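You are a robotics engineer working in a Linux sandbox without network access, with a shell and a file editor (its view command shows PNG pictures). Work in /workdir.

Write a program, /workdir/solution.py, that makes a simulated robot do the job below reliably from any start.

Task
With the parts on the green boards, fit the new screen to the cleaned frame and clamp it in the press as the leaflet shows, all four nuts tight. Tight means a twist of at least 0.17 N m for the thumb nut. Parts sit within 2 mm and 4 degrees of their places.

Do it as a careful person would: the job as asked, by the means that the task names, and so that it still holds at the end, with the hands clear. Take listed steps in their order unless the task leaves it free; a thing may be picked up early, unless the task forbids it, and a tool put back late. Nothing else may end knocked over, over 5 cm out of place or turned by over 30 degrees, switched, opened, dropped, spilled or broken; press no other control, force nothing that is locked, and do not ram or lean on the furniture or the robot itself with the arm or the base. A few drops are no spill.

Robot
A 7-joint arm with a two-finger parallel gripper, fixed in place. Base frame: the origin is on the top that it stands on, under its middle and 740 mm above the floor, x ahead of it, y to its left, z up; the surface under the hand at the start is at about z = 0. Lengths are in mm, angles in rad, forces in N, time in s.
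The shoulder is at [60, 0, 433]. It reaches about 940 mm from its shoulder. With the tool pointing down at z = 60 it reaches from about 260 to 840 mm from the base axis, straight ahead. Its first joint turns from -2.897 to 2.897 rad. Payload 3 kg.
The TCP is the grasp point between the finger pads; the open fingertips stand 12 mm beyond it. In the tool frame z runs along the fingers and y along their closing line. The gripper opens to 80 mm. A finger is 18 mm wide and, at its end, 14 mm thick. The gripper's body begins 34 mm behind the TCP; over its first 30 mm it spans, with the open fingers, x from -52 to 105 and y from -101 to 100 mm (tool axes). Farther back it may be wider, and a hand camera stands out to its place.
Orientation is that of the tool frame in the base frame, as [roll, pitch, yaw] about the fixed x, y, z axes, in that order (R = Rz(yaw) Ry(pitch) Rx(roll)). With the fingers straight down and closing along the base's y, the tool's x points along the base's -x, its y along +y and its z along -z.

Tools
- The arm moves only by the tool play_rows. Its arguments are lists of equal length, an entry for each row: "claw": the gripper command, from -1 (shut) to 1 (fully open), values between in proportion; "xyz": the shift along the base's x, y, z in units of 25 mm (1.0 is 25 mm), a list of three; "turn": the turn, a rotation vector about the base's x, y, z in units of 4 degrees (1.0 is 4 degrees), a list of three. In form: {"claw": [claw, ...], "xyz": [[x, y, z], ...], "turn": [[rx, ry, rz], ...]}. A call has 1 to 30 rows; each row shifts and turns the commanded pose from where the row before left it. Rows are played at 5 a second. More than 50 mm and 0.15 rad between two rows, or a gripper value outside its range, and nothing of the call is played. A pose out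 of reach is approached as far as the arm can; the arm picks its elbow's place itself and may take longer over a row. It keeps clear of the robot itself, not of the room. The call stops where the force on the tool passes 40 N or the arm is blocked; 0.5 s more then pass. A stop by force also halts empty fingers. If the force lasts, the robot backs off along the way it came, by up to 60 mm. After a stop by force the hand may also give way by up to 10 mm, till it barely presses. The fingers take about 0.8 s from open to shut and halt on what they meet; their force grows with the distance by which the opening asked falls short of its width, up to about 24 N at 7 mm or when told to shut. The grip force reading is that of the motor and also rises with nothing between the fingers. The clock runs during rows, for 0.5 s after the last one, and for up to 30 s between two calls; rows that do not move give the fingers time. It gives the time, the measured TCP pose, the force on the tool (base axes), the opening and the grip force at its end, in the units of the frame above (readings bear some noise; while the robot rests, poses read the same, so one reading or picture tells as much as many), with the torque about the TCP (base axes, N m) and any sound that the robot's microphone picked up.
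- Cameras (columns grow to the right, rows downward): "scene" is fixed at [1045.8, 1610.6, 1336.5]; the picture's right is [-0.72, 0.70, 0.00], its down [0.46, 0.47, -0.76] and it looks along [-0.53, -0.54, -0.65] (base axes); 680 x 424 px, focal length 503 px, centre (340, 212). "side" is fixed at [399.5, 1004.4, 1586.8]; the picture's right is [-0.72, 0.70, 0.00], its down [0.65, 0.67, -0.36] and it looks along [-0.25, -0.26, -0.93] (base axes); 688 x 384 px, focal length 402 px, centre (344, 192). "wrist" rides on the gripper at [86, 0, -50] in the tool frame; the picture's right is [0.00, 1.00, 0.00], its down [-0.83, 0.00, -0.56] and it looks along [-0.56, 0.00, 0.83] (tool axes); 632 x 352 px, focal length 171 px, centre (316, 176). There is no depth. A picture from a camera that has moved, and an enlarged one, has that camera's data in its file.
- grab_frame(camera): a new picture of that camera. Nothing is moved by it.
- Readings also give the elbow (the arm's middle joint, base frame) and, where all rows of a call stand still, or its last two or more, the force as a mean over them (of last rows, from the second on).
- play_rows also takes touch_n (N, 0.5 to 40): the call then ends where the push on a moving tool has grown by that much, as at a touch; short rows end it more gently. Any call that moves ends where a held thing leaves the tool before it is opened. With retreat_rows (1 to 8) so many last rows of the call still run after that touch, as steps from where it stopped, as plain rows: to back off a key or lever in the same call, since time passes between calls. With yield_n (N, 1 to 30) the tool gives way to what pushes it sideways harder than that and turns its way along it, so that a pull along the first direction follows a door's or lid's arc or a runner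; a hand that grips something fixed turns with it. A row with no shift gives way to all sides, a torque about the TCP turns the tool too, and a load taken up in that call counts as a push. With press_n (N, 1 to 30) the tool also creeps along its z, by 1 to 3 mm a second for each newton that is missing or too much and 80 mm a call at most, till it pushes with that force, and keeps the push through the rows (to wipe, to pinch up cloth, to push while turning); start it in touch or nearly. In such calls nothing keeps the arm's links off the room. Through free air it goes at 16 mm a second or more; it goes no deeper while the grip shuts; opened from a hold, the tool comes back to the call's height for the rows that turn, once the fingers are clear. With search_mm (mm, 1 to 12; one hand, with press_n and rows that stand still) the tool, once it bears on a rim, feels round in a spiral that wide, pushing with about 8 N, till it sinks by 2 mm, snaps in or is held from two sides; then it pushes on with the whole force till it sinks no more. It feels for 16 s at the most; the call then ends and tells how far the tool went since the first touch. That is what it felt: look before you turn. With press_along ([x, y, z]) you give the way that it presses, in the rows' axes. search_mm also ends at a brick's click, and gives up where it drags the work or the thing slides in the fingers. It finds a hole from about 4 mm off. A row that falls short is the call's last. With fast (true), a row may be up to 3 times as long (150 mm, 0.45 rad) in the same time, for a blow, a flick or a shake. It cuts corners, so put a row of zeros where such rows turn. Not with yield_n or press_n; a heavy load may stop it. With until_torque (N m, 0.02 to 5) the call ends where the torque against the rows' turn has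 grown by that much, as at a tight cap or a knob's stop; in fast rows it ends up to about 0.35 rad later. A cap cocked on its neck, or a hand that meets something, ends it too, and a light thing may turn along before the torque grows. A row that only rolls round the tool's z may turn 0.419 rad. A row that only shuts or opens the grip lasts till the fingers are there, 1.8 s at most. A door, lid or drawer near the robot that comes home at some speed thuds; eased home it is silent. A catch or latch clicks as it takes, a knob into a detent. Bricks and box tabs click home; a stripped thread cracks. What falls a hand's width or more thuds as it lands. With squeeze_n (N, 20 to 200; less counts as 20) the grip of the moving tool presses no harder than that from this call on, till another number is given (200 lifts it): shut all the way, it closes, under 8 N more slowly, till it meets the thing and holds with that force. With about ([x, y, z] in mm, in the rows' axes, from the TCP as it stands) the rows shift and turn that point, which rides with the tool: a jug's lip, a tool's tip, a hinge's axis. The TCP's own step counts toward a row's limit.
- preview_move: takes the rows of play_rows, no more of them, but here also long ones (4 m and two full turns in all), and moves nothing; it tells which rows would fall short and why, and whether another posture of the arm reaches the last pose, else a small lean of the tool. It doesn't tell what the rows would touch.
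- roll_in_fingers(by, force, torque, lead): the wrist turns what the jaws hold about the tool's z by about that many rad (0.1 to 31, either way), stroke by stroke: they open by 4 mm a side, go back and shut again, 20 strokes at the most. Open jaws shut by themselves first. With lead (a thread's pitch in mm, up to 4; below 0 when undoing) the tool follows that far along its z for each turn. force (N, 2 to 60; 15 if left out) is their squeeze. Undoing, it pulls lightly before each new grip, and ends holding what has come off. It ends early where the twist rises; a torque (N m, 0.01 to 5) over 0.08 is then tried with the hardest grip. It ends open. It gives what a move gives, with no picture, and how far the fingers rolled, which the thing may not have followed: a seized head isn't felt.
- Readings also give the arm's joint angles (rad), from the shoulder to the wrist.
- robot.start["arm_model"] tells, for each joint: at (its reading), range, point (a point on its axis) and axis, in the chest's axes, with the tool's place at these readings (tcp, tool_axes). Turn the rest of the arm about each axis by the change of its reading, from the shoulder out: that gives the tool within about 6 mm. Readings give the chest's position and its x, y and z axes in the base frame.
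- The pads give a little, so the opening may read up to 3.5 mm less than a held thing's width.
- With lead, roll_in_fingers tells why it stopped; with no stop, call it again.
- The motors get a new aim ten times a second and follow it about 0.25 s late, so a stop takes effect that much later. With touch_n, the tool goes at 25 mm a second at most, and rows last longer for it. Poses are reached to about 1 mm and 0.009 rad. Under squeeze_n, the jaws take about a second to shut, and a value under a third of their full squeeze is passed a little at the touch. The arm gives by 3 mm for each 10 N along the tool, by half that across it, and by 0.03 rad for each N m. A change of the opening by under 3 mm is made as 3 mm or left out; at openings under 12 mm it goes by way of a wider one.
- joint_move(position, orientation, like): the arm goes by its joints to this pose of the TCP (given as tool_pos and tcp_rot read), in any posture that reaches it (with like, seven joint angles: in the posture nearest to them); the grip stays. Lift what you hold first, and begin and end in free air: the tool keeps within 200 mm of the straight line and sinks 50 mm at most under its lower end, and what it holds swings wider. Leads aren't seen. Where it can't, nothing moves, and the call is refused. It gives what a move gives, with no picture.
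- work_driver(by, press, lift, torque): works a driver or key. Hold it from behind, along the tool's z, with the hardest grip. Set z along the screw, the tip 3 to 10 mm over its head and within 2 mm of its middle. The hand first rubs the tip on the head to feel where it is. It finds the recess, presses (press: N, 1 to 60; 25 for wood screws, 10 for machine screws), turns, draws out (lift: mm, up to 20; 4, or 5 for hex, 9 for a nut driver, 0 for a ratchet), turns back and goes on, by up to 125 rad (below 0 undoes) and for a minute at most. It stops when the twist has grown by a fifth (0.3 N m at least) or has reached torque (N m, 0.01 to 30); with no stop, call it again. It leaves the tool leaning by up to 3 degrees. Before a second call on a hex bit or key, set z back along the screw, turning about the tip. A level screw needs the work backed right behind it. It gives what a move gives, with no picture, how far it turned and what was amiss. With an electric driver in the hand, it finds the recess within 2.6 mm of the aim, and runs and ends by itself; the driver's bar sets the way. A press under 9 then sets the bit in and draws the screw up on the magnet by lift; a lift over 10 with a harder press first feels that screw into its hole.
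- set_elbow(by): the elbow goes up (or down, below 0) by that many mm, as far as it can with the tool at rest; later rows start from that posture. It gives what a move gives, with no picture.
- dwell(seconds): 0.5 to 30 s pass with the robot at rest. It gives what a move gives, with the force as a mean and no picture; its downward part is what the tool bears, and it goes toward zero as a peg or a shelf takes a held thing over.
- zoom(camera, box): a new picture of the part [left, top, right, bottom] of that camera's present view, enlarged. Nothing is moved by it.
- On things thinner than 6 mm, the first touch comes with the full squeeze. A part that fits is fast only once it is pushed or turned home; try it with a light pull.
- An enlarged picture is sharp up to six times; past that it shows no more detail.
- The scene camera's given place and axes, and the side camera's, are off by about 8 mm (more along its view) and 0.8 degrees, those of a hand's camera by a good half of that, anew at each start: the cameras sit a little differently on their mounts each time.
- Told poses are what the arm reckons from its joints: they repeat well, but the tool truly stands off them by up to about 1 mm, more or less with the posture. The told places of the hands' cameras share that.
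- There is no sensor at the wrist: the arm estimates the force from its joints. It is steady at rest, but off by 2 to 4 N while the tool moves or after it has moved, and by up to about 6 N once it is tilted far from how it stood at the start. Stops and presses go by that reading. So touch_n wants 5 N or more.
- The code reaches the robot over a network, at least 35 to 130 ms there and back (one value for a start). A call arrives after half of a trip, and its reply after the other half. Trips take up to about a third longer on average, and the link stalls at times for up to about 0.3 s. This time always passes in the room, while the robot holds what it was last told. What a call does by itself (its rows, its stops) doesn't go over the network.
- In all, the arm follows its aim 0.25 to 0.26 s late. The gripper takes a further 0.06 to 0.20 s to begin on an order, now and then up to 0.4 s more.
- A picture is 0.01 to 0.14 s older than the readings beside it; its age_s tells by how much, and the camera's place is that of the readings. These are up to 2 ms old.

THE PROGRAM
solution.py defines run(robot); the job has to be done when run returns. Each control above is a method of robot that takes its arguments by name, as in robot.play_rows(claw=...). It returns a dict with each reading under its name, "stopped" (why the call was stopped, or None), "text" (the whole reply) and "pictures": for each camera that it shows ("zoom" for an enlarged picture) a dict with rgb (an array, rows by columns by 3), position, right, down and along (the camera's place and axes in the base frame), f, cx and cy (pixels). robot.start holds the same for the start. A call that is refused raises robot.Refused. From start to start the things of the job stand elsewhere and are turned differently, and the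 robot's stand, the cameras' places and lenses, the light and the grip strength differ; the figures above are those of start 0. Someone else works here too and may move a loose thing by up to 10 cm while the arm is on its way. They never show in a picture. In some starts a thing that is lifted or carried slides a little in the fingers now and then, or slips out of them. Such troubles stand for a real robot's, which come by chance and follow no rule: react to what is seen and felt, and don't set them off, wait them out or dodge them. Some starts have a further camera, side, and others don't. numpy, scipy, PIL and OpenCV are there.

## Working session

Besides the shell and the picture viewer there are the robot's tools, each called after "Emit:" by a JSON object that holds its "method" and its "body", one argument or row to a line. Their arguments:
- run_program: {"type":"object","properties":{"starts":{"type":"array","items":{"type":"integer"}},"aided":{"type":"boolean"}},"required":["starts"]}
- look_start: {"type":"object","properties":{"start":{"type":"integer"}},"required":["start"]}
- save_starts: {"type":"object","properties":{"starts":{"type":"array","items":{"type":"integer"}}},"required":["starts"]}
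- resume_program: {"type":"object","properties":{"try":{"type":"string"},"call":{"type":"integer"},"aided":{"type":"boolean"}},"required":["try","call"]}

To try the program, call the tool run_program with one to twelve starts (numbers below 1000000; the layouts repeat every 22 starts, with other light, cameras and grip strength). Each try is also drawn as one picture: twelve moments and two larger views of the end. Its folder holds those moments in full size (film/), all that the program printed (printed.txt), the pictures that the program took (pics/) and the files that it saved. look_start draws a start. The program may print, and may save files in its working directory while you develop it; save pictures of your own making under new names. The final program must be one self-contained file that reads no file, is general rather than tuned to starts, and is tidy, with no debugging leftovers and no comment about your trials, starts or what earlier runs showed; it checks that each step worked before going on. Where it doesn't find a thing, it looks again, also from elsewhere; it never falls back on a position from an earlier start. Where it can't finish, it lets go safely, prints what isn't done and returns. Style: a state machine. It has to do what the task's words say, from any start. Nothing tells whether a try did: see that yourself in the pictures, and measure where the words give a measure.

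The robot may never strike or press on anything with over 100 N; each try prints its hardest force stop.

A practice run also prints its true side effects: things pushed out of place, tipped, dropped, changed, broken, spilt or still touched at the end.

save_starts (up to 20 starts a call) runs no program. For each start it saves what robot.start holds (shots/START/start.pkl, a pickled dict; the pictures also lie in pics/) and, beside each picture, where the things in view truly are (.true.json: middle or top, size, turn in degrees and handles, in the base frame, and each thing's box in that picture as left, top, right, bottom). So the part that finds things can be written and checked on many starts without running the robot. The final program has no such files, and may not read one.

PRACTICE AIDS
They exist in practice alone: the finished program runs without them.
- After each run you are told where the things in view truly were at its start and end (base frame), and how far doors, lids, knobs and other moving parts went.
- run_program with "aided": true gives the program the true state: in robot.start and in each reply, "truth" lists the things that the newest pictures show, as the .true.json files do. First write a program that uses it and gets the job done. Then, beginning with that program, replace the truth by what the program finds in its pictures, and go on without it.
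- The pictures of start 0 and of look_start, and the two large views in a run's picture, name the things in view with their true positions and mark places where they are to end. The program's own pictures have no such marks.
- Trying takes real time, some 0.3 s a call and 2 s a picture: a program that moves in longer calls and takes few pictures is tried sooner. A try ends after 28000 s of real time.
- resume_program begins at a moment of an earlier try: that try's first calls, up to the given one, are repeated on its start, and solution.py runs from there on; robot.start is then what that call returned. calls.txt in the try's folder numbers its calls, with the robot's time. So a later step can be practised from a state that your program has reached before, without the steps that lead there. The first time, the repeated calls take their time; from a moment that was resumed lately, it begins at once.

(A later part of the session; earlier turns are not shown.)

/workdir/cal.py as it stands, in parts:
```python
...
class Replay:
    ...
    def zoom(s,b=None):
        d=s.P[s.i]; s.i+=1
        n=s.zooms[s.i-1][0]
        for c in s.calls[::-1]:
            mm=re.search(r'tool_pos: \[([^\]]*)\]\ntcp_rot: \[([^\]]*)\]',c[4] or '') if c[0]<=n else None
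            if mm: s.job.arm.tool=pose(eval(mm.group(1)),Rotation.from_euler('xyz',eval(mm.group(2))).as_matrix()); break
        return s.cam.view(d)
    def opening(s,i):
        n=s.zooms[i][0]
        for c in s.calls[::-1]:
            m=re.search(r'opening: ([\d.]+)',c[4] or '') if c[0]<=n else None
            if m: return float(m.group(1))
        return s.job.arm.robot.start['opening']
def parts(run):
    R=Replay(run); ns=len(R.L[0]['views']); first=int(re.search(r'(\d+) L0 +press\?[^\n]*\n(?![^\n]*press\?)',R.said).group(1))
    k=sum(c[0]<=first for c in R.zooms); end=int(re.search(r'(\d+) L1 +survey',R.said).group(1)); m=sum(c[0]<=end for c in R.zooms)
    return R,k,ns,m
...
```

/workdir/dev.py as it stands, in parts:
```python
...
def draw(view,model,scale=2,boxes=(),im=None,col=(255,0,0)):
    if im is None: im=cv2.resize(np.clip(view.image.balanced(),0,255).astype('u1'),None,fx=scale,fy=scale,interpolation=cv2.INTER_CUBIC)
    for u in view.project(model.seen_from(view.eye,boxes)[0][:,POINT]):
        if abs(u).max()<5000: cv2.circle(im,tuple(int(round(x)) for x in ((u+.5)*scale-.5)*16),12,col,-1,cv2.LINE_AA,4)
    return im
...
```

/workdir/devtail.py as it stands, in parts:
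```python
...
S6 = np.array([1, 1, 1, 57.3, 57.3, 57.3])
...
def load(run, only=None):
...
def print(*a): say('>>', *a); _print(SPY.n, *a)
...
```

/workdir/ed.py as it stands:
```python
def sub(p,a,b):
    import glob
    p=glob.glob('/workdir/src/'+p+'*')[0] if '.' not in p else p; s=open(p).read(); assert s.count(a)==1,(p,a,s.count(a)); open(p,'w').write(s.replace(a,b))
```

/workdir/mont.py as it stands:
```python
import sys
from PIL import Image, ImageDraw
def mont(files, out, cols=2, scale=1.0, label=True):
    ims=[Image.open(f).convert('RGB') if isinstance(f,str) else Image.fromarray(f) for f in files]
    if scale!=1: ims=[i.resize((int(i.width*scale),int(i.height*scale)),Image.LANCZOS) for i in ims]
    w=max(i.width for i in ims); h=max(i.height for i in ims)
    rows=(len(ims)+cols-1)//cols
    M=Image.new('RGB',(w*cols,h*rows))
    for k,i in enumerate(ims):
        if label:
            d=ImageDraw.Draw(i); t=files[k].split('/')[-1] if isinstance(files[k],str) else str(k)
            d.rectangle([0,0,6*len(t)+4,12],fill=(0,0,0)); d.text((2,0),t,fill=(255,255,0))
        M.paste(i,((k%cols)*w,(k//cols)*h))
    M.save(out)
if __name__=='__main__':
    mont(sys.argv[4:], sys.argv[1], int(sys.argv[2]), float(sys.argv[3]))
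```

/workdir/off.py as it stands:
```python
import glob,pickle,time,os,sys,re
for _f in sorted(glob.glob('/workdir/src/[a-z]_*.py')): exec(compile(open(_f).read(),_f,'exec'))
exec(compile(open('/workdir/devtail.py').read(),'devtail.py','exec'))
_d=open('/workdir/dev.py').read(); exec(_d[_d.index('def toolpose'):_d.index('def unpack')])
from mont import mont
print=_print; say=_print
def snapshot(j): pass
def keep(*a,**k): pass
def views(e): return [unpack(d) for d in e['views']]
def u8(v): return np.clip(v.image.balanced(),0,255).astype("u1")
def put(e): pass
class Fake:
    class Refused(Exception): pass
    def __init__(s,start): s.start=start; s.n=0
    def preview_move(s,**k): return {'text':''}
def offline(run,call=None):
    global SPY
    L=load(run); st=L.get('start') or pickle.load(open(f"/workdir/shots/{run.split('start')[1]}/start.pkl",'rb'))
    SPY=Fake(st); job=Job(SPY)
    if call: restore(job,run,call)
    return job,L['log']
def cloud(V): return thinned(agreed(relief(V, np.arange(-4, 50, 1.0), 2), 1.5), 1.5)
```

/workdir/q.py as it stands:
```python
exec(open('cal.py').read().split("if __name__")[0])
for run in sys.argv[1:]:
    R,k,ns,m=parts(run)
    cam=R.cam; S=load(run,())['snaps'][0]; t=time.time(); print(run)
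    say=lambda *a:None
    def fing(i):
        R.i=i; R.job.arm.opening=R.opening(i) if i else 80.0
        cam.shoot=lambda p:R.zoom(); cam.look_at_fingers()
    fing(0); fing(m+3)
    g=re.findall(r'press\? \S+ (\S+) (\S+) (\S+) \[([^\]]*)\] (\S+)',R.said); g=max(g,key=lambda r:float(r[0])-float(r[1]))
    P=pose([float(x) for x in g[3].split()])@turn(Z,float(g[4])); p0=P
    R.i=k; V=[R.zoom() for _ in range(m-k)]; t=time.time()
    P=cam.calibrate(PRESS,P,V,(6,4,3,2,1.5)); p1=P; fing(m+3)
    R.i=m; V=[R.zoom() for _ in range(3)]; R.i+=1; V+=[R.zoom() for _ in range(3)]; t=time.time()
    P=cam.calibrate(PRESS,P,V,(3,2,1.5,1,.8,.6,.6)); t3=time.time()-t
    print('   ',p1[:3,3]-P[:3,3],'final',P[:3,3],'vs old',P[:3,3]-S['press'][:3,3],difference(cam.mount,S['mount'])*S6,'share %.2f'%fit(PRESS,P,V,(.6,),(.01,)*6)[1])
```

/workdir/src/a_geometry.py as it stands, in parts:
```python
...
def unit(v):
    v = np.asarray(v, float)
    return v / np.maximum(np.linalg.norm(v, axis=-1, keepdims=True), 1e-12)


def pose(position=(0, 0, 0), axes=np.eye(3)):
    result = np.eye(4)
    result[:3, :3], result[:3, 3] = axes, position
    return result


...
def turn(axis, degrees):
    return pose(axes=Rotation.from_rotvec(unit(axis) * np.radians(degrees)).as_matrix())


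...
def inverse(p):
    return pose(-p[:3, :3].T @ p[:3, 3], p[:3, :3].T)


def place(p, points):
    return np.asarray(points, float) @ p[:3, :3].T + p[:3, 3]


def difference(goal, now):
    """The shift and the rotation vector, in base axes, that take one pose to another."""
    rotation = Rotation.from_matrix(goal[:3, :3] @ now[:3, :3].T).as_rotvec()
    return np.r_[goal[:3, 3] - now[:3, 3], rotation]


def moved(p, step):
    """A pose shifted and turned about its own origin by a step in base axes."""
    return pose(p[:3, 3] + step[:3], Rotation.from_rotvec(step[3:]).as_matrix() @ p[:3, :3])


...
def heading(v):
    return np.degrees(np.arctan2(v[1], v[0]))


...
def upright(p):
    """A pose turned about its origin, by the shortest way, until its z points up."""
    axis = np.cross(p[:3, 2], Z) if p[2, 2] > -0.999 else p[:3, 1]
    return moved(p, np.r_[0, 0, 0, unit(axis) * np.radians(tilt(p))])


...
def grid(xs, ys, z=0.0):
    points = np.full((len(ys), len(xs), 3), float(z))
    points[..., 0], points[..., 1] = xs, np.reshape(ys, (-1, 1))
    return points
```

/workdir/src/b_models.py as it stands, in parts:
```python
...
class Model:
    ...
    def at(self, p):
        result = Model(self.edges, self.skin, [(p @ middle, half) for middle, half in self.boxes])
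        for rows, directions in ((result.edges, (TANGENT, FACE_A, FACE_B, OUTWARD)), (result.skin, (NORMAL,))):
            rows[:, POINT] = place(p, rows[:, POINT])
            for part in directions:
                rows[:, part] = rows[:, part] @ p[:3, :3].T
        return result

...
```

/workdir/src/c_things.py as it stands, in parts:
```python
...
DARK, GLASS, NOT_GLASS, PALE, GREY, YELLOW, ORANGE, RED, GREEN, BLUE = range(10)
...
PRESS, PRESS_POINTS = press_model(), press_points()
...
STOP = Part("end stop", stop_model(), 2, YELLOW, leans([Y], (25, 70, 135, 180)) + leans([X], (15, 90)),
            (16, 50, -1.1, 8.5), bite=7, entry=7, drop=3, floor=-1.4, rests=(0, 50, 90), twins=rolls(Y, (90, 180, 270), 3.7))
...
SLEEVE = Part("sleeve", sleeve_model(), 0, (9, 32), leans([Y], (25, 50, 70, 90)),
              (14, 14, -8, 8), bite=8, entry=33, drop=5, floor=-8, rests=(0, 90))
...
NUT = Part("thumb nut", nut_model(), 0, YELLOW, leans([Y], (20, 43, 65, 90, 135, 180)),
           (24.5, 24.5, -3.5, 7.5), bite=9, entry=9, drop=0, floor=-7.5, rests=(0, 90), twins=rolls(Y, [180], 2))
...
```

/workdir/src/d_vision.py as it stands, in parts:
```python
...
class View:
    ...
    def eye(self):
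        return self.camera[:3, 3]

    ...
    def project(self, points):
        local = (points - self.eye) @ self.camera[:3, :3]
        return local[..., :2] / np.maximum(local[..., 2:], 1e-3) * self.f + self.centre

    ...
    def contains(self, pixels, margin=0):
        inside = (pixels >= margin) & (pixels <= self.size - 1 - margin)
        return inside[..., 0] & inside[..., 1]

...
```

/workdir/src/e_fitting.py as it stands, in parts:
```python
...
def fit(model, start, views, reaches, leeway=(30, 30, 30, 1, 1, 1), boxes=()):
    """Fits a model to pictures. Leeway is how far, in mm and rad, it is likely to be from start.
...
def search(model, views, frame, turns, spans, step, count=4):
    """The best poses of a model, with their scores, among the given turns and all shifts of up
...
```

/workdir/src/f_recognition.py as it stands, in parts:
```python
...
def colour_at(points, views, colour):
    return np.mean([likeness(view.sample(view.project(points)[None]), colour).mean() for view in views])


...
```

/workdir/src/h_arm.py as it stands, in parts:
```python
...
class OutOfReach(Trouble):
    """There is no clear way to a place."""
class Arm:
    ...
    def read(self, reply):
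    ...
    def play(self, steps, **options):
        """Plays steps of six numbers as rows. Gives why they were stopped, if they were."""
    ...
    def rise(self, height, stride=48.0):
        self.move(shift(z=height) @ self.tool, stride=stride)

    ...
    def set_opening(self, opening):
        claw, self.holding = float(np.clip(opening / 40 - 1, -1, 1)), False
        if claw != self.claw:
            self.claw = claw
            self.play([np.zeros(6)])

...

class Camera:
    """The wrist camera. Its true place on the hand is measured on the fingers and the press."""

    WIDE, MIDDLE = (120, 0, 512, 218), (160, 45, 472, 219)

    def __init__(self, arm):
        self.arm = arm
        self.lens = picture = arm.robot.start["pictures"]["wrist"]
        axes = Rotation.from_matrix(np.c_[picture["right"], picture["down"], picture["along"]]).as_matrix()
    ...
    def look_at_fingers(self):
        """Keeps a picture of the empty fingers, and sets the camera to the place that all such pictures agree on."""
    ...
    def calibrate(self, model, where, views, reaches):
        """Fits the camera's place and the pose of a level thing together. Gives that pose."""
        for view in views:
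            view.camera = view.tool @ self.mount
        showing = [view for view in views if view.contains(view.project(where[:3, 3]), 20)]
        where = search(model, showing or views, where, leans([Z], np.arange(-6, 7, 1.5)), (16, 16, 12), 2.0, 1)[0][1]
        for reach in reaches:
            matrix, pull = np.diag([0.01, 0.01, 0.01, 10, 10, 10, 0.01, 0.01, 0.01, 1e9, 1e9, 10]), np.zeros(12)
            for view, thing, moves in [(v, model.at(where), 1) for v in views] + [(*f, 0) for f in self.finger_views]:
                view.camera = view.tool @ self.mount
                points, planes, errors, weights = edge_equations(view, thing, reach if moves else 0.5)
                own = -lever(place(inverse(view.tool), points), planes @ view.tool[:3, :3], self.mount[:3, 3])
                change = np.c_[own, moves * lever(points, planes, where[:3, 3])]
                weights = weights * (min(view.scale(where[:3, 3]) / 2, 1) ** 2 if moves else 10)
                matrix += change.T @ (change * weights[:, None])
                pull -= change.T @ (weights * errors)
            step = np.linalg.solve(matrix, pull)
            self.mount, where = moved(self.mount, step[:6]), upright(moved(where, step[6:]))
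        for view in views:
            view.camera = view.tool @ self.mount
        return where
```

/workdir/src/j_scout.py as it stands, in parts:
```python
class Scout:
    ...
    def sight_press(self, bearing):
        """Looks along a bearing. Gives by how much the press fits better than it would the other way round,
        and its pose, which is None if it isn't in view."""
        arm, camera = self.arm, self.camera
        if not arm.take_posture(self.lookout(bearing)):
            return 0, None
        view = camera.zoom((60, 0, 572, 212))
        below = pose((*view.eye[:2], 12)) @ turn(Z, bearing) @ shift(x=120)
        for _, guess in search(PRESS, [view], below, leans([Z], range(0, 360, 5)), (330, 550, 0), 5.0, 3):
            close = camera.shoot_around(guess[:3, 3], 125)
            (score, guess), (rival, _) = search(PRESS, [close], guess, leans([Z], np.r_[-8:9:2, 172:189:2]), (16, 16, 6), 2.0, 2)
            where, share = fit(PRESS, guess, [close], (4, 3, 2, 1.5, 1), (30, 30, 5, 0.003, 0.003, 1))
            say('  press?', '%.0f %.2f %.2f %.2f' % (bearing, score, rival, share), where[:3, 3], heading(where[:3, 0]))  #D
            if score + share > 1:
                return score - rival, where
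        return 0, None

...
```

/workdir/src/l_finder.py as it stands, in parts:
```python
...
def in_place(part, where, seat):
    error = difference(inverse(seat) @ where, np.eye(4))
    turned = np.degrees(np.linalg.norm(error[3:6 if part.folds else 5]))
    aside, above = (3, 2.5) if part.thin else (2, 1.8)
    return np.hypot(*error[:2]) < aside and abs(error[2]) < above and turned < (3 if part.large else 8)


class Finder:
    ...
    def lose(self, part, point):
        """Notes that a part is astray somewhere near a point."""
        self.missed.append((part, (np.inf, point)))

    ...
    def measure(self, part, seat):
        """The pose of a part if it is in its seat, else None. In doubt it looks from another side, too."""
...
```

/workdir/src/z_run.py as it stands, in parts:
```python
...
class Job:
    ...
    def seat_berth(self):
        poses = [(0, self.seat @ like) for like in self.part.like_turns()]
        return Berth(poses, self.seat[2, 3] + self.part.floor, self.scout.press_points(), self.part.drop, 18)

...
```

```bash
cd /workdir && cat >> q.py <<'E'
    for it in range(3):
        P=cam.calibrate(PRESS,P,V,(4,3,3,2,2,1.5,1.5,1,1,.8,.6,.6)); print(P[:3,3],difference(cam.mount,R.nominal)*S6,['%.2f'%fit(PRESS,P,[v],(.6,),(.01,)*6)[1] for v in V],['%.2f'%fit(f,np.eye(4),[v],(.5,),(.01,)*6)[1] for v,f in cam.finger_views])
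    R.i=k; W=[R.zoom() for _ in range(m-k)]
    ims=[]
    for v in W:
        if v.contains(v.project(P[:3,3]),20):
            w,sh=fit(PRESS,P,[v],(4,3,2,1.5,1),(30,30,.01,.001,.001,1)); print(v.eye,w[:3,3]-P[:3,3],'%.2f'%sh)
    for v in V:
            w,sh=fit(PRESS,P,[v],(4,3,2,1.5,1),(30,30,.01,.001,.001,1)); print(v.eye,w[:3,3]-P[:3,3],'%.2f'%sh)
    print([ (t['name'],t['centre']) for t in load(run,())['truth'] if 'press' in t['name']][:5])
mont([cv2.resize(draw(v,PRESS.at(P),2),(948,528)) for v in V],'v/a.png',2,1,label=False)
E
python3 q.py 049_start79; grep -n -i press runs/049_start79/*.txt | head
```

```text
049_start79
    [-2.9  0.3  0.3] final [295.6 607.9  13.0] vs old [10.3  2.4 -6.5] [ 0.3 -0.5  1.1 -0.1 -0.6 -0.3] share 0.43
[295.8 608.0  12.9] [-2.2 -4.2 -1.7 -0.3 -0.0 -0.3] ['0.22', '0.45', '0.57', '0.62', '0.13', '0.60'] ['0.72', '0.78', '0.78']
[295.8 608.0  12.9] [-2.2 -4.2 -1.7 -0.3 -0.0 -0.3] ['0.22', '0.45', '0.57', '0.62', '0.13', '0.60'] ['0.72', '0.78', '0.78']
[295.8 608.0  12.9] [-2.2 -4.2 -1.7 -0.3 -0.0 -0.3] ['0.22', '0.45', '0.57', '0.62', '0.13', '0.60'] ['0.72', '0.78', '0.78']
[145.4 444.9 419.7] [-1.3  2.4  0.0] 0.20
[282.5 263.1 420.8] [-0.3  1.0  0.0] 0.41
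[285.2 443.0 419.7] [-1.2  2.0  0.0] 0.29
[287.4 623.1 419.6] [-2.6  3.4  0.0] 0.73
[257.4 714.2 419.0] [-2.9  1.5 -0.0] 0.68
[350.5 652.2 420.3] [-2.6  1.3 -0.0] 0.75
[416.3 605.1 419.9] [-1.9  1.1  0.0] 0.40
[423.9 440.1 420.0] [ 0.4  1.6 -0.0] 0.29
[226.8 542.8 438.9] [-2.8 -0.9 -0.0] 0.86
[223.9 474.2 479.9] [ 1.4 -0.5  0.0] 0.21
[156.9 473.5 429.3] [-1.2 -0.3  0.0] 0.18
[223.8 405.3 439.2] [-2.8  0.2  0.0] 0.77
[211.0 498.2 209.4] [0.5 0.7 0.0] 0.40
[290.5 606.2 208.7] [-0.3 -0.1  0.0] 0.79
[160.9 642.0 207.9] [-0.1  0.1 -0.0] 0.62
[177.0 535.0 209.1] [-0.1 -0.0 -0.0] 0.70
[287.0 610.7 208.9] [-0.7 -0.6 -0.0] 0.84
[319.0 479.6 208.8] [ 0.1 -0.2  0.0] 0.71
[('pressure pad', [382.0, 425.0, 17.0]), ('press plate', [217.0, 807.0, 30.0]), ('press plate', [220.0, 806.0, 30.0]), ('press plate', [220.0, 806.0, 54.0]), ('press plate', [220.0, 806.0, 97.0])]
runs/049_start79/said.txt:1:   5 L0     press? 85 0.94 0.77 0.37 [286.5 603.8  19.5] 89.37656060617458
runs/049_start79/said.txt:3:  62 L1   press [285.3 605.6  19.5] 88.89202076422916
```

```bash
cd /workdir && cat > q2.py <<'E'
exec(open('off.py').read())
for run in ('049_start79','048_start57'):
    T=load(run,())['truth']; seen=set()
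    print(run,[(t['name'][:8],t['centre']) for t in T if t['name'] not in seen and not seen.add(t['name'])])
E
python3 q2.py; cat > e_.py <<'E'
E
python3 - <<'E'
s=open('/workdir/q.py').read()
open('/workdir/q3.py','w').write(s)
E
python3 q3.py 048_start57 | tail -20
```

```text
049_start79 [('cleaned ', [110.0, 774.0, 17.0]), ('replacem', [178.0, 812.0, 14.0]), ('pressure', [382.0, 425.0, 17.0]), ('press pl', [217.0, 807.0, 30.0]), ('end stop', [252.0, 358.0, 14.0]), ('thumb nu', [175.0, 466.0, 13.0]), ('stop sle', [234.0, 404.0, 13.0]), ('fingerpr', [193.0, 636.0, 2.0]), ('green ma', [270.0, 215.0, 15.0]), ('wide gre', [310.0, 373.0, 7.0]), ('small bl', [310.0, 185.0, 7.0]), ('board co', [340.0, 207.0, 14.0]), ('narrow g', [198.0, 823.0, 7.0]), ('selfie c', [192.0, 423.0, 15.0]), ('earpiece', [192.0, 373.0, 15.0]), ('leaflet', [569.0, 614.0, 133.0]), ('ear spea', [195.0, 227.0, 16.0]), ('front ca', [195.0, 185.0, 16.0]), ('camera g', [415.0, 185.0, 15.0]), ('dock cov', [350.0, 149.0, 14.0])]
048_start57 [('cleaned ', [110.0, 774.0, 17.0]), ('selfie c', [192.0, 423.0, 15.0]), ('earpiece', [192.0, 373.0, 15.0]), ('fingerpr', [193.0, 636.0, 2.0]), ('replacem', [178.0, 812.0, 14.0]), ('pressure', [382.0, 425.0, 17.0]), ('press pl', [217.0, 807.0, 30.0]), ('end stop', [252.0, 358.0, 14.0]), ('stop sle', [234.0, 404.0, 13.0]), ('thumb nu', [558.0, 361.0, 8.0])]
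[295.5 605.2  12.6] [-4.0 -2.7  3.4  0.5 -0.3  0.2] ['0.69', '0.46', '0.65', '0.61', '0.60', '0.68'] ['0.80', '0.79', '0.79']
[295.5 605.2  12.6] [-4.0 -2.7  3.4  0.5 -0.3  0.2] ['0.69', '0.46', '0.65', '0.61', '0.59', '0.68'] ['0.80', '0.79', '0.79']
[295.5 605.2  12.6] [-4.0 -2.7  3.4  0.5 -0.3  0.2] ['0.69', '0.46', '0.65', '0.61', '0.59', '0.68'] ['0.80', '0.79', '0.79']
[150.2 624.4 419.3] [ 0.4 -0.0 -0.0] 0.57
[151.5 445.5 420.4] [ 0.1 -0.3  0.0] 0.55
[151.4 264.3 419.5] [0.1 0.7 0.0] 0.46
[291.4 445.0 420.2] [0.5 0.2 0.0] 0.77
[289.9 626.0 419.8] [ 0.2 -0.7 -0.0] 0.83
[257.6 714.0 419.1] [ 0.6 -0.4 -0.0] 0.74
[349.1 654.1 419.5] [ 0.4 -0.3 -0.0] 0.80
[408.7 592.5 419.6] [ 0.5 -0.5 -0.0] 0.69
[430.9 445.9 420.0] [ 0.5 -0.4 -0.0] 0.61
[161.1 474.8 421.8] [-0.5 -0.6  0.0] 0.62
[224.2 497.6 202.0] [ 0.0  0.1 -0.0] 0.78
[301.8 607.0 203.4] [-0.2 -0.3  0.0] 0.84
[172.9 639.9 201.8] [ 0.1 -0.0 -0.0] 0.72
[189.6 532.3 202.6] [ 0.2 -0.1 -0.0] 0.73
[297.8 610.3 202.3] [-0.2 -0.3 -0.0] 0.85
[332.0 480.6 203.1] [-0.0  0.3  0.0] 0.85
[('pressure pad', [382.0, 425.0, 17.0]), ('press plate', [217.0, 807.0, 30.0]), ('press plate', [217.0, 808.0, 30.0]), ('press plate', [218.0, 806.0, 51.0]), ('press plate', [217.0, 808.0, 55.0])]
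```

```bash
cd /workdir && ./S 049_start79 0 260 'examine|pre |check|Trouble' | head -30; cat > q2.py <<'E'
exec(open('cal.py').read().split("if __name__")[0])
run='049_start79'
R,k,ns,m=parts(run)
for c in R.calls[:64]:
    if c[1]!='zoom':
        t=c[4]; g=lambda k:(re.search(k+r': ([^\n]*)',t) or [0,''])[1]
        print(c[0],c[1],c[3],g('tool_pos'),g('joint angles'),g('chest position'))
print([d.get('age_s') for d in R.P])
E
python3 q2.py
```

```text
  70 L1   examine plate [208.8 809.8  32.2] -> [215.6 809.8  28.9] tilt 2 belief 0.29 T[,1.4,-2.8,,1.1] t2 y0
  77 L2   examine plate [215.6 809.8  28.9] -> [218.1 807.5  30.4] tilt 2 belief 0.47 T[-1.1,-0.5,-0.4] t2 y0
  82 L3     pre [-1.9 -0.2  0.2] belief 0.25 T[,0.8,-0.3,-0.4] t2 y0
 111 L5   examine end stop [210.1 587.0  17.5] -> [213.9 584.3  11.2] tilt 0 belief 0.80 T[,1.1,-2.3,-2.2] t0 y0
 116 L6     pre [-0.4  1.3 -0.1] belief 0.24 T[,1.5,-3.7,-2.2] t0 y0
 147 L8   check end stop [ 1.9 -1.3  1.0 -0.3  0.4  0.0] belief 0.66 T[-0.8,-0.7,,0.0] t0 y0
 154 L9   check end stop [ 1.3 -1.6  0.7  0.0 -0.3  0.3] belief 0.72 T[-0.8,-0.7,,0.0] t0 y0
 154 L10  >> Trouble: the end stop isn't seated
 154 L10    in state check
 161 L10  examine end stop [283.8 528.7  21.0] -> [285.4 529.8  21.8] tilt 0 belief 0.85 T[-2.4,-1.8,-0.8] t0 y0
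 166 L11    pre [-0.5 -0.3 -0.0] belief 0.61 T[-1.8,-1.5,-0.8] t0 y0
 192 L13  check end stop [ 0.2  0.3  0.9  0.1 -0.9  0.0] belief 0.71 T[-0.8,-0.7,,0.0] t0 y0
 199 L14  examine end stop [248.1 363.3  15.2] -> [254.2 359.2  13.1] tilt 0 belief 0.77 T[-2.2,-1.2,,0.9] t0 y0
 204 L15    pre [ 0.9  0.7 -0.1] belief 0.66 T[-3.0,-2.0,,0.9] t0 y0
 234 L17  check end stop [ 1.4 -2.1  1.5 -0.6 -0.2  0.2] belief 0.63 T[,1.2,-0.4,,0.0] t0 y0
 241 L18  check end stop [ 1.1 -0.0  0.8  0.5 -0.5  0.5] belief 0.69 T[,1.2,-0.4,,0.0] t0 y0
 248 L19  examine frame [102.8 777.8  20.9] -> [109.6 774.9  19.1] tilt 0 belief 0.75 T[,0.4,-0.9,-2.1] t0 y-179
 254 L20    pre [-0.1  0.1  0.0] belief 0.75 T[,0.6,-1.0,-2.0] t0 y-179
2 joint_move 0 [99.0, 448.1, 430.1] [1.428, -0.168, 0.054, 2.229, 0.003, 1.288, -0.007] [0.1, 0.0, 433.3]
3 joint_move 0 [99.0, 448.1, 429.9] [1.428, -0.168, 0.056, 2.229, 0.003, 1.288, -0.007] [0.1, 0.0, 433.3]
6 play_rows 18 [56.7, 300.5, 336.5] [1.358, -0.607, 0.017, 2.915, 0.536, 0.99, 1.051] [0.1, 0.0, 433.3]
8 play_rows 4 [58.2, 448.3, 336.0] [1.367, -0.119, 0.077, 2.48, 0.565, 0.918, 1.079] [0.1, 0.0, 433.3]
10 play_rows 5 [61.3, 628.9, 336.8] [1.433, 0.37, 0.033, 1.831, 0.497, 1.045, 1.194] [0.1, 0.0, 433.3]
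12 play_rows 3 [61.9, 759.6, 336.8] [1.438, 0.819, 0.049, 1.108, 0.415, 1.276, 1.354] [0.1, 0.0, 433.3]
14 play_rows 3 [192.3, 748.2, 336.7] [1.272, 0.913, 0.035, 0.93, 0.394, 1.433, 1.22] [0.1, 0.0, 433.3]
16 play_rows 3 [200.8, 627.4, 336.9] [1.248, 0.454, -0.007, 1.688, 0.459, 1.176, 1.035] [0.1, 0.0, 433.3]
18 play_rows 5 [199.7, 446.9, 336.9] [1.164, -0.009, -0.024, 2.328, 0.454, 1.054, 0.885] [0.1, 0.0, 433.3]
20 play_rows 5 [195.6, 266.8, 336.4] [1.052, -0.487, -0.145, 2.8, 0.319, 1.112, 0.757] [0.1, 0.0, 433.3]
22 play_rows 4 [336.7, 265.9, 337.9] [0.929, -0.166, -0.276, 2.478, 0.236, 1.18, 0.543] [0.1, 0.0, 433.3]
24 play_rows 5 [339.4, 445.6, 336.8] [1.103, 0.197, -0.211, 2.049, 0.407, 1.208, 0.698] [0.1, 0.0, 433.3]
26 play_rows 5 [340.8, 625.6, 336.2] [1.121, 0.661, -0.103, 1.344, 0.445, 1.4, 0.906] [0.1, 0.0, 433.3]
28 play_rows 3 [311.6, 716.5, 336.1] [1.148, 1.025, -0.049, 0.723, 0.433, 1.59, 1.1] [-0.0, -0.1, 433.3]
30 play_rows 3 [404.4, 655.7, 337.3] [1.018, 0.956, -0.066, 0.829, 0.415, 1.606, 0.939] [0.1, 0.0, 433.3]
32 play_rows 2 [470.2, 607.3, 336.9] [0.918, 0.972, -0.082, 0.798, 0.398, 1.662, 0.857] [0.1, 0.0, 433.3]
34 play_rows 4 [477.7, 443.4, 336.9] [0.89, 0.475, -0.199, 1.634, 0.382, 1.398, 0.572] [0.1, 0.0, 433.3]
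36 play_rows 5 [477.2, 265.8, 337.0] [0.768, 0.182, -0.286, 2.058, 0.255, 1.312, 0.374] [0.1, 0.0, 433.3]
38 play_rows 16 [322.8, 545.0, 414.6] [1.258, 0.133, -0.072, 1.984, -0.349, 0.939, 1.393] [0.1, 0.0, 433.3]
40 play_rows 2 [320.1, 476.4, 456.2] [1.227, -0.094, -0.075, 2.157, -0.361, 0.984, 1.349] [0.1, 0.0, 433.3]
42 play_rows 2 [252.9, 475.4, 405.0] [1.26, -0.112, 0.003, 2.3, -0.384, 0.897, 1.511] [0.1, 0.0, 433.3]
44 play_rows 3 [319.8, 407.2, 415.1] [1.22, -0.239, -0.14, 2.421, -0.415, 0.855, 1.356] [0.1, 0.0, 433.3]
46 preview_move 16   
47 play_rows 10 [289.2, 529.1, 157.1] [1.288, 0.543, -0.119, 2.105, 0.131, 0.497, 0.735] [0.1, 0.0, 433.3]
49 play_rows 4 [368.3, 637.4, 156.0] [1.208, 0.855, -0.106, 1.513, 0.119, 0.78, 0.712] [0.1, 0.0, 433.3]
51 play_rows 4 [239.5, 672.4, 155.8] [1.388, 0.819, -0.091, 1.58, 0.091, 0.745, 0.929] [0.1, 0.0, 433.3]
53 play_rows 1 [239.3, 672.4, 155.7] [1.388, 0.82, -0.089, 1.58, 0.091, 0.745, 0.927] [0.1, 0.0, 433.3]
55 play_rows 1 [239.3, 672.4, 155.6] [1.388, 0.82, -0.089, 1.58, 0.091, 0.745, 0.927] [0.1, 0.0, 433.3]
56 preview_move 16   
57 play_rows 7 [204.1, 614.4, 156.4] [1.276, 0.656, 0.066, 1.883, -0.075, 0.606, 0.185] [0.1, 0.0, 433.3]
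59 play_rows 4 [313.7, 690.3, 156.4] [1.169, 0.939, 0.065, 1.347, -0.066, 0.857, 0.045] [0.1, 0.0, 433.3]
61 play_rows 4 [346.1, 559.5, 156.9] [1.058, 0.646, 0.04, 1.902, -0.044, 0.586, -0.077] [0.1, 0.0, 433.3]
63 preview_move 17   
64 play_rows 12 [179.3, 602.3, 215.3] [0.972, 0.539, 0.419, 1.967, -0.335, 0.7, -1.182] [0.1, 0.0, 433.3]
[0.133, 0.12, 0.129, 0.112, 0.113, 0.124, 0.135, 0.114, 0.132, 0.129, 0.126, 0.138, 0.139, 0.135, 0.111, 0.139, 0.114, 0.122, 0.133, 0.128, 0.122, 0.115, 0.117, 0.129, 0.127, 0.127, 0.129, 0.126, 0.13, 0.118, 0.119, 0.132, 0.132, 0.128, 0.115, 0.129, 0.135, 0.121, 0.133, 0.128]
```

```bash
cd /workdir && cat > q2.py <<'E'
exec(open('cal.py').read().split("if __name__")[0])
for run in sys.argv[1:]:
    R,k,ns,m=parts(run); cam=R.cam; S=load(run,())['snaps'][0]; cam.mount=S['mount']; P=S['press']
    if '79' in run: P=pose((295.5,605.2,12.5))@turn(Z,90); P=fit(PRESS,P,[],())[0]
    if '85' in run: continue
    R.i=k-1; V=[R.zoom() for _ in range(m+7-k+1)]; D=[];E=[]
    for a,v in zip(V,V[1:]):
        if v.contains(v.project(P[:3,3]),20) and np.linalg.norm(v.tool[:3,3]-a.tool[:3,3])>20:
            w,sh=fit(PRESS,P,[v],(6,4,3,2,1.5,1),(30,30,.01,.001,.001,1)); d=unit((v.tool-a.tool)[:2,3]); e=(w-P)[:2,3]
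            if sh>.45: D.append(d); E.append(e)
            if '79' in run: print('   ',v.eye,d,e,'%.2f %.1f'%(sh,heading(w[:3,0])))
    D,E=np.array(D),np.array(E); E=E-E.mean(0)
    ts=[float(re.search(r't: ([\d.]+)',c[4]).group(1)) for c in R.calls if c[1]=='play_rows'][:3]
    print(run,'age %.2f'%np.mean([d['age_s'] for d in R.P]),len(E),'rms %.2f along %.2f'%(np.sqrt((E**2).sum(1).mean()),(D*E).sum(1).mean()))
E
python3 q2.py $(cat /tmp/rl)
```

```text
048_start20 age 0.03 17 rms 0.58 along -0.27
048_start21 age 0.04 17 rms 0.89 along -0.38
048_start30 age 0.04 17 rms 0.53 along -0.09
048_start39 age 0.11 19 rms 0.45 along -0.01
048_start46 age 0.03 17 rms 0.63 along -0.25
048_start47 age 0.04 16 rms 0.45 along 0.12
048_start49 age 0.04 18 rms 0.85 along -0.47
048_start56 age 0.04 17 rms 0.48 along -0.07
048_start57 age 0.03 15 rms 0.45 along 0.03
048_start58 age 0.03 18 rms 0.73 along -0.32
048_start59 age 0.03 18 rms 0.41 along -0.11
048_start63 age 0.03 17 rms 0.64 along -0.28
049_start20 age 0.04 17 rms 0.57 along -0.16
049_start30 age 0.04 18 rms 0.43 along 0.01
049_start43 age 0.03 18 rms 0.82 along -0.17
049_start56 age 0.04 18 rms 0.43 along 0.09
049_start61 age 0.04 20 rms 0.49 along 0.06
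049_start68 age 0.03 18 rms 0.57 along -0.12
049_start69 age 0.04 20 rms 0.84 along -0.38
049_start71 age 0.08 19 rms 0.49 along -0.11Traceback (most recent call last):
  File "/workdir/q2.py", line 4, in <module>
    if '79' in run: P=pose((295.5,605.2,12.5))@turn(Z,90); P=fit(PRESS,P,[],())[0]
                                                             ~~~^^^^^^^^^^^^^^^
  File "/workdir/src/e_fitting.py", line 73, in fit
    return where, np.sum(weights) / max(len(weights), 10)
                         ^^^^^^^
UnboundLocalError: cannot access local variable 'weights' where it is not associated with a value
```

```bash
cd /workdir && sed -i 's/; P=fit(PRESS,P,\[\],())\[0\]//' q2.py && python3 q2.py 049_start79 049_start80 049_start81; python3 - <<'E'
import json,glob
for r in ['049_start79','048_start57','049_start80','048_start39']:
    fs=sorted(glob.glob(f'/workdir/runs/{r}/pics/*wrist.json'))[:1]
    for f in fs: d=json.load(open(f)); print(r,d['f'],d['cx'],d['cy'])
E
```

```text
    [283.2 263.7 421.6] [ 1.0 -0.0] [-2.3  2.9] 0.40 89.6
    [285.9 443.5 420.5] [0.0 1.0] [-3.7 -0.2] 0.26 89.9
    [288.1 623.7 420.4] [0.0 1.0] [1.3 0.5] 0.10 90.7
    [258.1 714.8 419.8] [-0.3  1.0] [0.0 3.4] 0.20 90.4
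    [351.2 652.8 421.2] [ 0.8 -0.5] [0.9 3.4] 0.24 90.2
    [417.0 605.7 420.8] [ 0.8 -0.6] [0.4 3.3] 0.18 90.0
    [424.6 440.6 420.9] [ 0.0 -1.0] [-2.4 -0.2] 0.24 90.0
    [226.7 543.4 440.0] [-0.5  0.9] [-0.7  2.3] 0.28 90.4
    [223.9 474.8 480.9] [-0.0 -1.0] [-0.4  2.6] 0.27 90.5
    [156.8 474.1 430.4] [-1.0 -0.0] [-0.4  2.4] 0.18 89.6
    [223.7 405.9 440.3] [ 0.7 -0.7] [0.4 1.0] 0.23 90.2
    [211.0 498.8 210.5] [-0.2  1.0] [-0.5  3.2] 0.46 89.9
    [290.5 606.8 209.7] [0.6 0.8] [-1.8  2.6] 0.46 90.0
    [161.0 642.6 208.9] [-1.0  0.3] [-1.7  1.7] 0.51 90.0
    [176.6 535.5 210.1] [-0.5 -0.9] [-0.1  0.5] 0.66 90.0
    [286.5 611.1 209.9] [0.8 0.6] [-1.3  0.9] 0.72 90.0
    [318.5 480.1 209.9] [ 0.2 -1.0] [0.1 1.2] 0.73 89.8
049_start79 age 0.13 6 rms 1.20 along 0.46
049_start80 age 0.04 17 rms 0.54 along -0.12
049_start81 age 0.03 17 rms 0.46 along -0.24
049_start79 171.1 316.0 176.0
048_start57 171.1 316.0 176.0
049_start80 171.1 316.0 176.0
048_start39 171.1 316.0 176.0
```

```bash
cd /workdir && cat > q2.py <<'E'
exec(open('cal.py').read().split("if __name__")[0])
run='049_start79'
R,k,ns,m=parts(run); cam=R.cam; say=lambda *a:None
def fing(i):
    R.i=i; R.job.arm.opening=R.opening(i) if i else 80.0
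    cam.shoot=lambda p:R.zoom(); cam.look_at_fingers()
fing(0); fing(m+3)
R.i=k; W=[R.zoom() for _ in range(m-k)]
R.i=m; V=[R.zoom() for _ in range(3)]; F=R.zoom(); V+=[R.zoom() for _ in range(3)]
P=pose((295.5,605.2,12.5))@turn(Z,90); m0=cam.mount
for name,views in (('close',V),('survey',W),('survey+close',V+W),('no0',V[1:]),('no4',V[:4]+V[5:]),('no04',V[1:4]+V[5:]),('first3',V[:3]),('last3',V[3:])):
    cam.mount=m0; Q=cam.calibrate(PRESS,P,views,(6,4,3,2,1.5,1.5,1,1,.8,.6,.6)); print(name,Q[:3,3],heading(Q[:3,0]),difference(cam.mount,R.nominal)*S6,['%.2f'%fit(PRESS,Q,[v],(.6,),(.01,)*6)[1] for v in views][:12])
cam.mount=m0; Q=cam.calibrate(PRESS,P,V,(6,4,3,2,1.5,1.5,1,1,.8,.6,.6))
for v in V:
    w,sh=fit(PRESS,Q,[v],(4,3,2,1.5,1,.8,.6,.6),(30,30,30,.1,.1,1)); print(v.eye,difference(inverse(w@inverse(Q))@v.camera,v.camera)*S6,'%.2f'%sh)
E
python3 q2.py
```

```text
close [295.8 608.0  12.9] 90.16889055336877 [-2.2 -4.2 -1.7 -0.3 -0.0 -0.3] ['0.23', '0.45', '0.57', '0.62', '0.14', '0.61']
survey [292.3 608.6  12.8] 90.15670802432284 [-2.2 -3.5 -1.8 -0.2  0.0 -0.0] ['0.00', '0.00', '0.00', '0.00', '0.43', '0.39', '0.30', '0.24', '0.10', '0.13', '0.30', '0.63']
survey+close [296.3 608.6  13.2] 89.8546770221871 [-1.8 -3.6 -1.0 -0.2 -0.5 -0.0] ['0.14', '0.49', '0.38', '0.44', '0.15', '0.34', '0.00', '0.00', '0.00', '0.00', '0.23', '0.49']
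no0 [295.7 608.1  12.9] 90.09490847467444 [-2.2 -4.1 -1.6 -0.3 -0.1 -0.3] ['0.55', '0.57', '0.60', '0.14', '0.52']
no4 [295.8 608.0  12.8] 90.11802350364901 [-2.2 -4.1 -1.7 -0.2 -0.0 -0.3] ['0.23', '0.40', '0.59', '0.65', '0.61']
no04 [295.8 608.1  12.8] 90.05698217571198 [-2.2 -4.1 -1.6 -0.3 -0.1 -0.3] ['0.51', '0.59', '0.62', '0.54']
first3 [295.3 607.9  13.2] 90.20559682113498 [-2.3 -4.0 -1.8 -0.2  0.0 -0.3] ['0.15', '0.65', '0.49']
last3 [295.1 607.2  12.8] 90.19708923578621 [-2.4 -4.3 -2.1 -0.3  0.3 -0.4] ['0.52', '0.23', '0.62']
[211.0 498.2 209.4] [-0.8  0.9 -1.4 -0.3 -0.3 -0.0] 0.84
[290.5 606.1 208.7] [-0.2  1.9 -0.2 -0.4 -0.1 -0.1] 0.82
[160.9 642.0 207.9] [-0.7  1.4 -0.5 -0.3 -0.2 -0.1] 0.73
[177.0 535.0 209.1] [-0.8  0.8  0.2 -0.2 -0.2 -0.0] 0.77
[287.0 610.7 208.9] [ 0.4  1.9  0.4 -0.4 -0.1 -0.1] 0.84
[319.0 479.6 208.8] [-0.5  1.2  0.3 -0.2 -0.1  0.0] 0.83
```

```bash
cd /workdir && cat > q2.py <<'E'
exec(open('cal.py').read().split("if __name__")[0])
src=open('src/h_arm.py').read().replace('1e9, 1e9, 10','10, 10, 10').replace('upright(moved(where, step[6:]))','moved(where, step[6:])').replace('class Camera','class Camera2')
exec(src[src.index('class Camera2'):])
for run in sys.argv[1:]:
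    R,k,ns,m=parts(run); cam=R.cam; say=lambda *a:None; S=load(run,())['snaps'][0]
    def fing(i):
        R.i=i; R.job.arm.opening=R.opening(i) if i else 80.0
        cam.shoot=lambda p:R.zoom(); cam.look_at_fingers()
    fing(0); fing(m+3)
    R.i=m; V=[R.zoom() for _ in range(3)]; F=R.zoom(); V+=[R.zoom() for _ in range(3)]
    P=S['press'] if '79' not in run else pose((295.5,605.2,12.5))@turn(Z,90)
    P=cam.calibrate(PRESS,P,V,(4,3,2,1.5,1,.8,.6,.6)); m0=cam.mount; s0=fit(PRESS,P,V,(.6,),(.01,)*6)[1]
    Q=Camera2.calibrate(cam,PRESS,P,V,(3,2,1.5,1,.8,.6,.6))
    print(run,P[:3,3],'%.2f %.2f'%(s0,fit(PRESS,Q,V,(.6,),(.01,)*6)[1]),np.round(difference(Q,P)*S6*10).astype(int),np.round(difference(cam.mount,m0)*S6*10).astype(int))
E
(python3 q2.py $(grep 048 /tmp/rl) > /tmp/a.txt 2>&1 &) ; python3 q2.py $(grep 049 /tmp/rl) > /tmp/b.txt 2>&1; sleep 3; cat /tmp/a.txt /tmp/b.txt
```

```text
048_start20 [566.1 219.1  12.1] 0.58 0.59 [0 0 0 1 1 0] [0 0 0 0 0 0]
048_start21 [600.8 254.6  12.7] 0.44 0.48 [ 0 -1 -1 -1  3 -1] [-1  0 -1  0  1  0]
048_start30 [295.3 504.9  12.5] 0.53 0.54 [0 0 0 0 2 0] [0 0 0 0 0 0]
048_start39 [294.8 504.8  12.1] 0.59 0.61 [ 0  0  0 -1  2  0] [0 0 0 0 0 0]
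048_start46 [294.8 404.9  12.1] 0.56 0.59 [ 0  0  0 -1  3  0] [0 0 0 0 0 0]
048_start47 [295.1 505.0  12.4] 0.56 0.56 [ 0  0  0 -1  2  0] [0 0 0 0 0 0]
048_start49 [493.6 148.2  12.1] 0.44 0.51 [ 0 -1 -1  0  5 -1] [-1  0 -1  0  1  0]
048_start56 [565.8 289.8  12.4] 0.56 0.57 [0 0 0 1 2 0] [0 0 0 0 0 0]
048_start57 [295.6 605.2  12.6] 0.62 0.64 [0 0 0 0 2 0] [0 0 0 0 0 0]
048_start58 [566.0 290.0  12.4] 0.52 0.54 [0 0 0 2 3 0] [0 0 0 0 0 0]
048_start59 [565.6 148.5  12.3] 0.58 0.59 [0 0 0 0 1 0] [0 0 0 0 0 0]
048_start63 [ 219.1 -565.5   12.6] 0.57 0.58 [ 0  0  0  2 -1  0] [0 0 0 0 0 0]
049_start20 [565.8 219.1  12.5] 0.53 0.54 [0 0 0 0 2 0] [0 0 0 0 0 0]
049_start30 [295.2 505.0  12.5] 0.57 0.60 [ 0  0  0 -1  2  0] [0 0 0 0 0 0]
049_start43 [601.3 254.6  12.2] 0.52 0.52 [0 0 0 0 1 0] [0 0 0 0 0 0]
049_start56 [565.5 289.9  12.6] 0.55 0.56 [0 0 0 0 2 0] [0 0 0 0 0 0]
049_start61 [295.4 505.5  12.3] 0.64 0.65 [0 0 0 0 0 0] [0 0 0 0 0 0]
049_start68 [295.3 404.7  12.3] 0.59 0.61 [ 0  0  0 -1  2  0] [0 0 0 0 0 0]
049_start69 [296.0 504.5  12.6] 0.56 0.58 [ 0  0  0 -1  2  0] [0 0 0 0 0 0]
049_start71 [494.9 148.2  12.4] 0.57 0.58 [0 0 0 0 2 0] [0 0 0 0 0 0]
049_start79 [295.8 607.9  12.9] 0.45 0.52 [-1  0 -1  4  3  1] [0 0 1 0 0 0]
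049_start80 [566.3 289.6  12.7] 0.64 0.66 [0 0 0 1 2 0] [0 0 0 0 0 0]
049_start81 [565.7 148.5  12.3] 0.56 0.57 [0 0 0 1 2 0] [0 0 0 0 0 0]
049_start85 [ 219.1 -566.0   12.8] 0.51 0.54 [ 0  1 -1  3  1  0] [-1  1 -1  0  0  0]
```

```bash
cd /workdir && cat > e_.py <<'E'
from ed import sub
sub('f_','''def credence(part, where''','''def pins_up(where, views):
    """Whether the pins of a level stop stand on top of it: there they hide its yellow."""
    top = where if where[2, 2] > 0 else where @ STOP.twins[1]
    return colour_at(place(top, grid((-1, 0, 1), (-16, -15, -14, 14, 15, 16), 11).reshape(-1, 3)), views, YELLOW) < 0.4


def credence(part, where''')
sub('f_','''    return best @ turn(X, 180) if part is SLEEVE and best[2, 2] < 0 else best, score
''','''    if part is STOP and abs(best[2, 2]) > 0.95 and pins_up(best, views) == (best[2, 2] > 0):
        best = best @ STOP.twins[1]
    return best @ turn(X, 180) if part is SLEEVE and best[2, 2] < 0 else best, score
''')
sub('l_','''            if seen and in_place(part, where, seat):
''','''            if seen and in_place(part, where, seat) and not (part is STOP and pins_up(where, views)):
''')
sub('z_','''        self.arm.rise(20, 10)
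        self.arm.set_opening(40)
        if self.direct and np.hypot(*(below - self.goal)[:2, 3]) < 8:
            self.finder.left.append((self.part, self.goal))
            if self.part is NUT or self.finder.measure(self.part, self.goal) is None:
                return self.locate
            return self.press_home if self.part.thin else self.check
        self.finder.lose(self.part, below[:3, 3])
        return self.locate
''','''        over_seat = self.direct and np.hypot(*(below - self.goal)[:2, 3]) < 8
        if over_seat:
            self.finder.left.append((self.part, self.goal))
        else:
            self.finder.lose(self.part, below[:3, 3])
        self.arm.play([np.zeros(6)] * 4)
        self.arm.rise(20, 10)
        self.arm.set_opening(40)
        if over_seat and self.part is not NUT and self.finder.measure(self.part, self.goal) is not None:
            return self.press_home if self.part.thin else self.check
        return self.locate
''')
sub('z_','''                return self.pick
        raise OutOfReach(f"there is no way to take hold of the {self.part.name}")
''','''                return self.pick
        for _, self.goal in [] if self.seat is None else self.seat_berth().poses:
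            if self.part.thin and in_place(self.part, self.where, self.goal):
                return self.press_home
        raise OutOfReach(f"there is no way to take hold of the {self.part.name}")
''')
E
python3 e_.py; cat > q2.py <<'E'
exec(open('off.py').read())
rows=[]
for run in sys.argv[1:]:
    L=load(run,('look end stop','check end stop'))['log']; out=[]
    for i,e in enumerate(L):
        if e['tag'] in ('look end stop','check end stop'):
            V=views(e); w=e['where']; T=[t for t in e['truth'] if t['name']=='end stop']
            t=min(T,key=lambda t:np.linalg.norm(t['centre']-w[:3,3])) if T else None
            if abs(w[2,2])>.95:
                top = w if w[2, 2] > 0 else w @ STOP.twins[1]
                y=colour_at(place(top, grid((-1, 0, 1), (-16, -15, -14, 14, 15, 16), 11).reshape(-1, 3)), V, YELLOW)
                out.append('%d%s:%.2f/%s'%(i,e['tag'][0],y,'%d@%d'%(t['tilt'],np.linalg.norm(t['centre']-w[:3,3])) if t else '?'))
    print(run,*out)
E
python3 q2.py $(cat /tmp/rl) $(ls runs | grep -E '^04[4-7]_')
```

```text
048_start20
048_start21 4l:1.00/0@0 7c:1.00/0@0 8l:1.00/10@1 11c:1.00/0@0
048_start30 4l:1.00/0@0 7c:1.00/0@0 8l:1.00/0@0 11c:1.00/0@0
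048_start39 4l:1.00/0@0 7c:1.00/0@0 8l:1.00/0@0 11c:1.00/0@0
048_start46 4l:1.00/0@0 7c:1.00/0@0 8l:1.00/0@0 11c:1.00/0@0
048_start47 4l:1.00/0@0 6l:0.00/0@86 8l:1.00/0@0 11c:1.00/0@0 18c:1.00/0@0
048_start49 5l:1.00/3@1 8c:1.00/0@0 9l:1.00/0@1 19c:1.00/0@1
048_start56 4l:1.00/0@0 8l:1.00/0@0 9l:1.00/0@0 10l:1.00/0@0 11l:1.00/0@0 12l:1.00/0@0 13l:1.00/0@1 14l:1.00/0@0 15l:1.00/0@0 16l:1.00/0@0 17l:1.00/0@0 18l:1.00/0@0
048_start57 4l:1.00/0@0 7c:1.00/0@0 8l:1.00/0@0 11c:1.00/0@0
048_start58 4l:1.00/0@0 7c:1.00/0@0 8l:1.00/0@0 11c:1.00/0@1
048_start59 4l:1.00/0@0 7c:1.00/0@0 8l:1.00/0@0 11c:1.00/0@0
048_start63 4l:1.00/0@0 7c:1.00/0@0 8l:1.00/0@0 11c:1.00/0@0
049_start20 4l:1.00/0@0 7c:1.00/0@0 8l:1.00/0@0 11c:1.00/0@0
049_start30 4l:1.00/0@0 7l:1.00/0@0 10c:1.00/0@0 11l:0.15/180@7 14c:0.31/180@6
049_start43 4l:1.00/0@1 7c:1.00/0@0 8l:1.00/10@1 11c:1.00/0@0
049_start56 4l:1.00/0@0 7c:1.00/0@0 8l:1.00/0@0 15l:0.17/90@207 21c:1.00/0@0
049_start61 4l:1.00/0@0 6l:0.00/90@98 8l:1.00/0@0 11c:1.00/0@1 17c:1.00/0@0
049_start68 4l:1.00/0@0 7c:1.00/0@1 8l:1.00/0@0 11c:1.00/0@0
049_start69 4l:1.00/0@0 7c:1.00/0@1 8l:1.00/0@1 11c:1.00/0@1
049_start71 4l:1.00/0@0 7c:1.00/0@0 8l:1.00/3@1 11c:1.00/0@0
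049_start79 5l:1.00/0@3 8c:1.00/0@3 9c:1.00/0@3 10l:1.00/0@3 13c:1.00/0@1 14l:1.00/0@2 17c:1.00/0@2 18c:1.00/0@2
049_start80 5l:1.00/0@1 8c:1.00/0@1 9l:1.00/0@0 12c:1.00/0@1
049_start81 4l:1.00/0@0 7c:1.00/0@0 8l:1.00/0@0 11c:1.00/0@0
049_start85 7l:1.00/0@3 9l:1.00/0@3 16l:1.00/0@4 20l:0.04/180@5 23c:0.16/180@5 24l:1.00/0@2 26l:1.00/0@4 28l:1.00/0@4 35l:1.00/180@9 36l:0.13/180@4 37l:1.00/0@2 39l:1.00/0@4 41l:1.00/0@5 48c:1.00/0@3 49c:1.00/0@1 50l:1.00/0@4 55c:1.00/0@0Traceback (most recent call last):
  File "/workdir/q2.py", line 4, in <module>
    L=load(run,('look end stop','check end stop'))['log']; out=[]
      ~~~~^^^^^^^^^^^^^^^^^^^^^^^^^^^^^^^^^^^^^^^^
  File "devtail.py", line 19, in load
    L = pickle.load(open(f'/workdir/runs/{run}/log.pkl', 'rb')); p = f'/workdir/runs/{run}/seq.pkl'
                    ~~~~^^^^^^^^^^^^^^^^^^^^^^^^^^^^^^^^^^^^^^
FileNotFoundError: [Errno 2] No such file or directory: '/workdir/runs/045_start2386/log.pkl'
```

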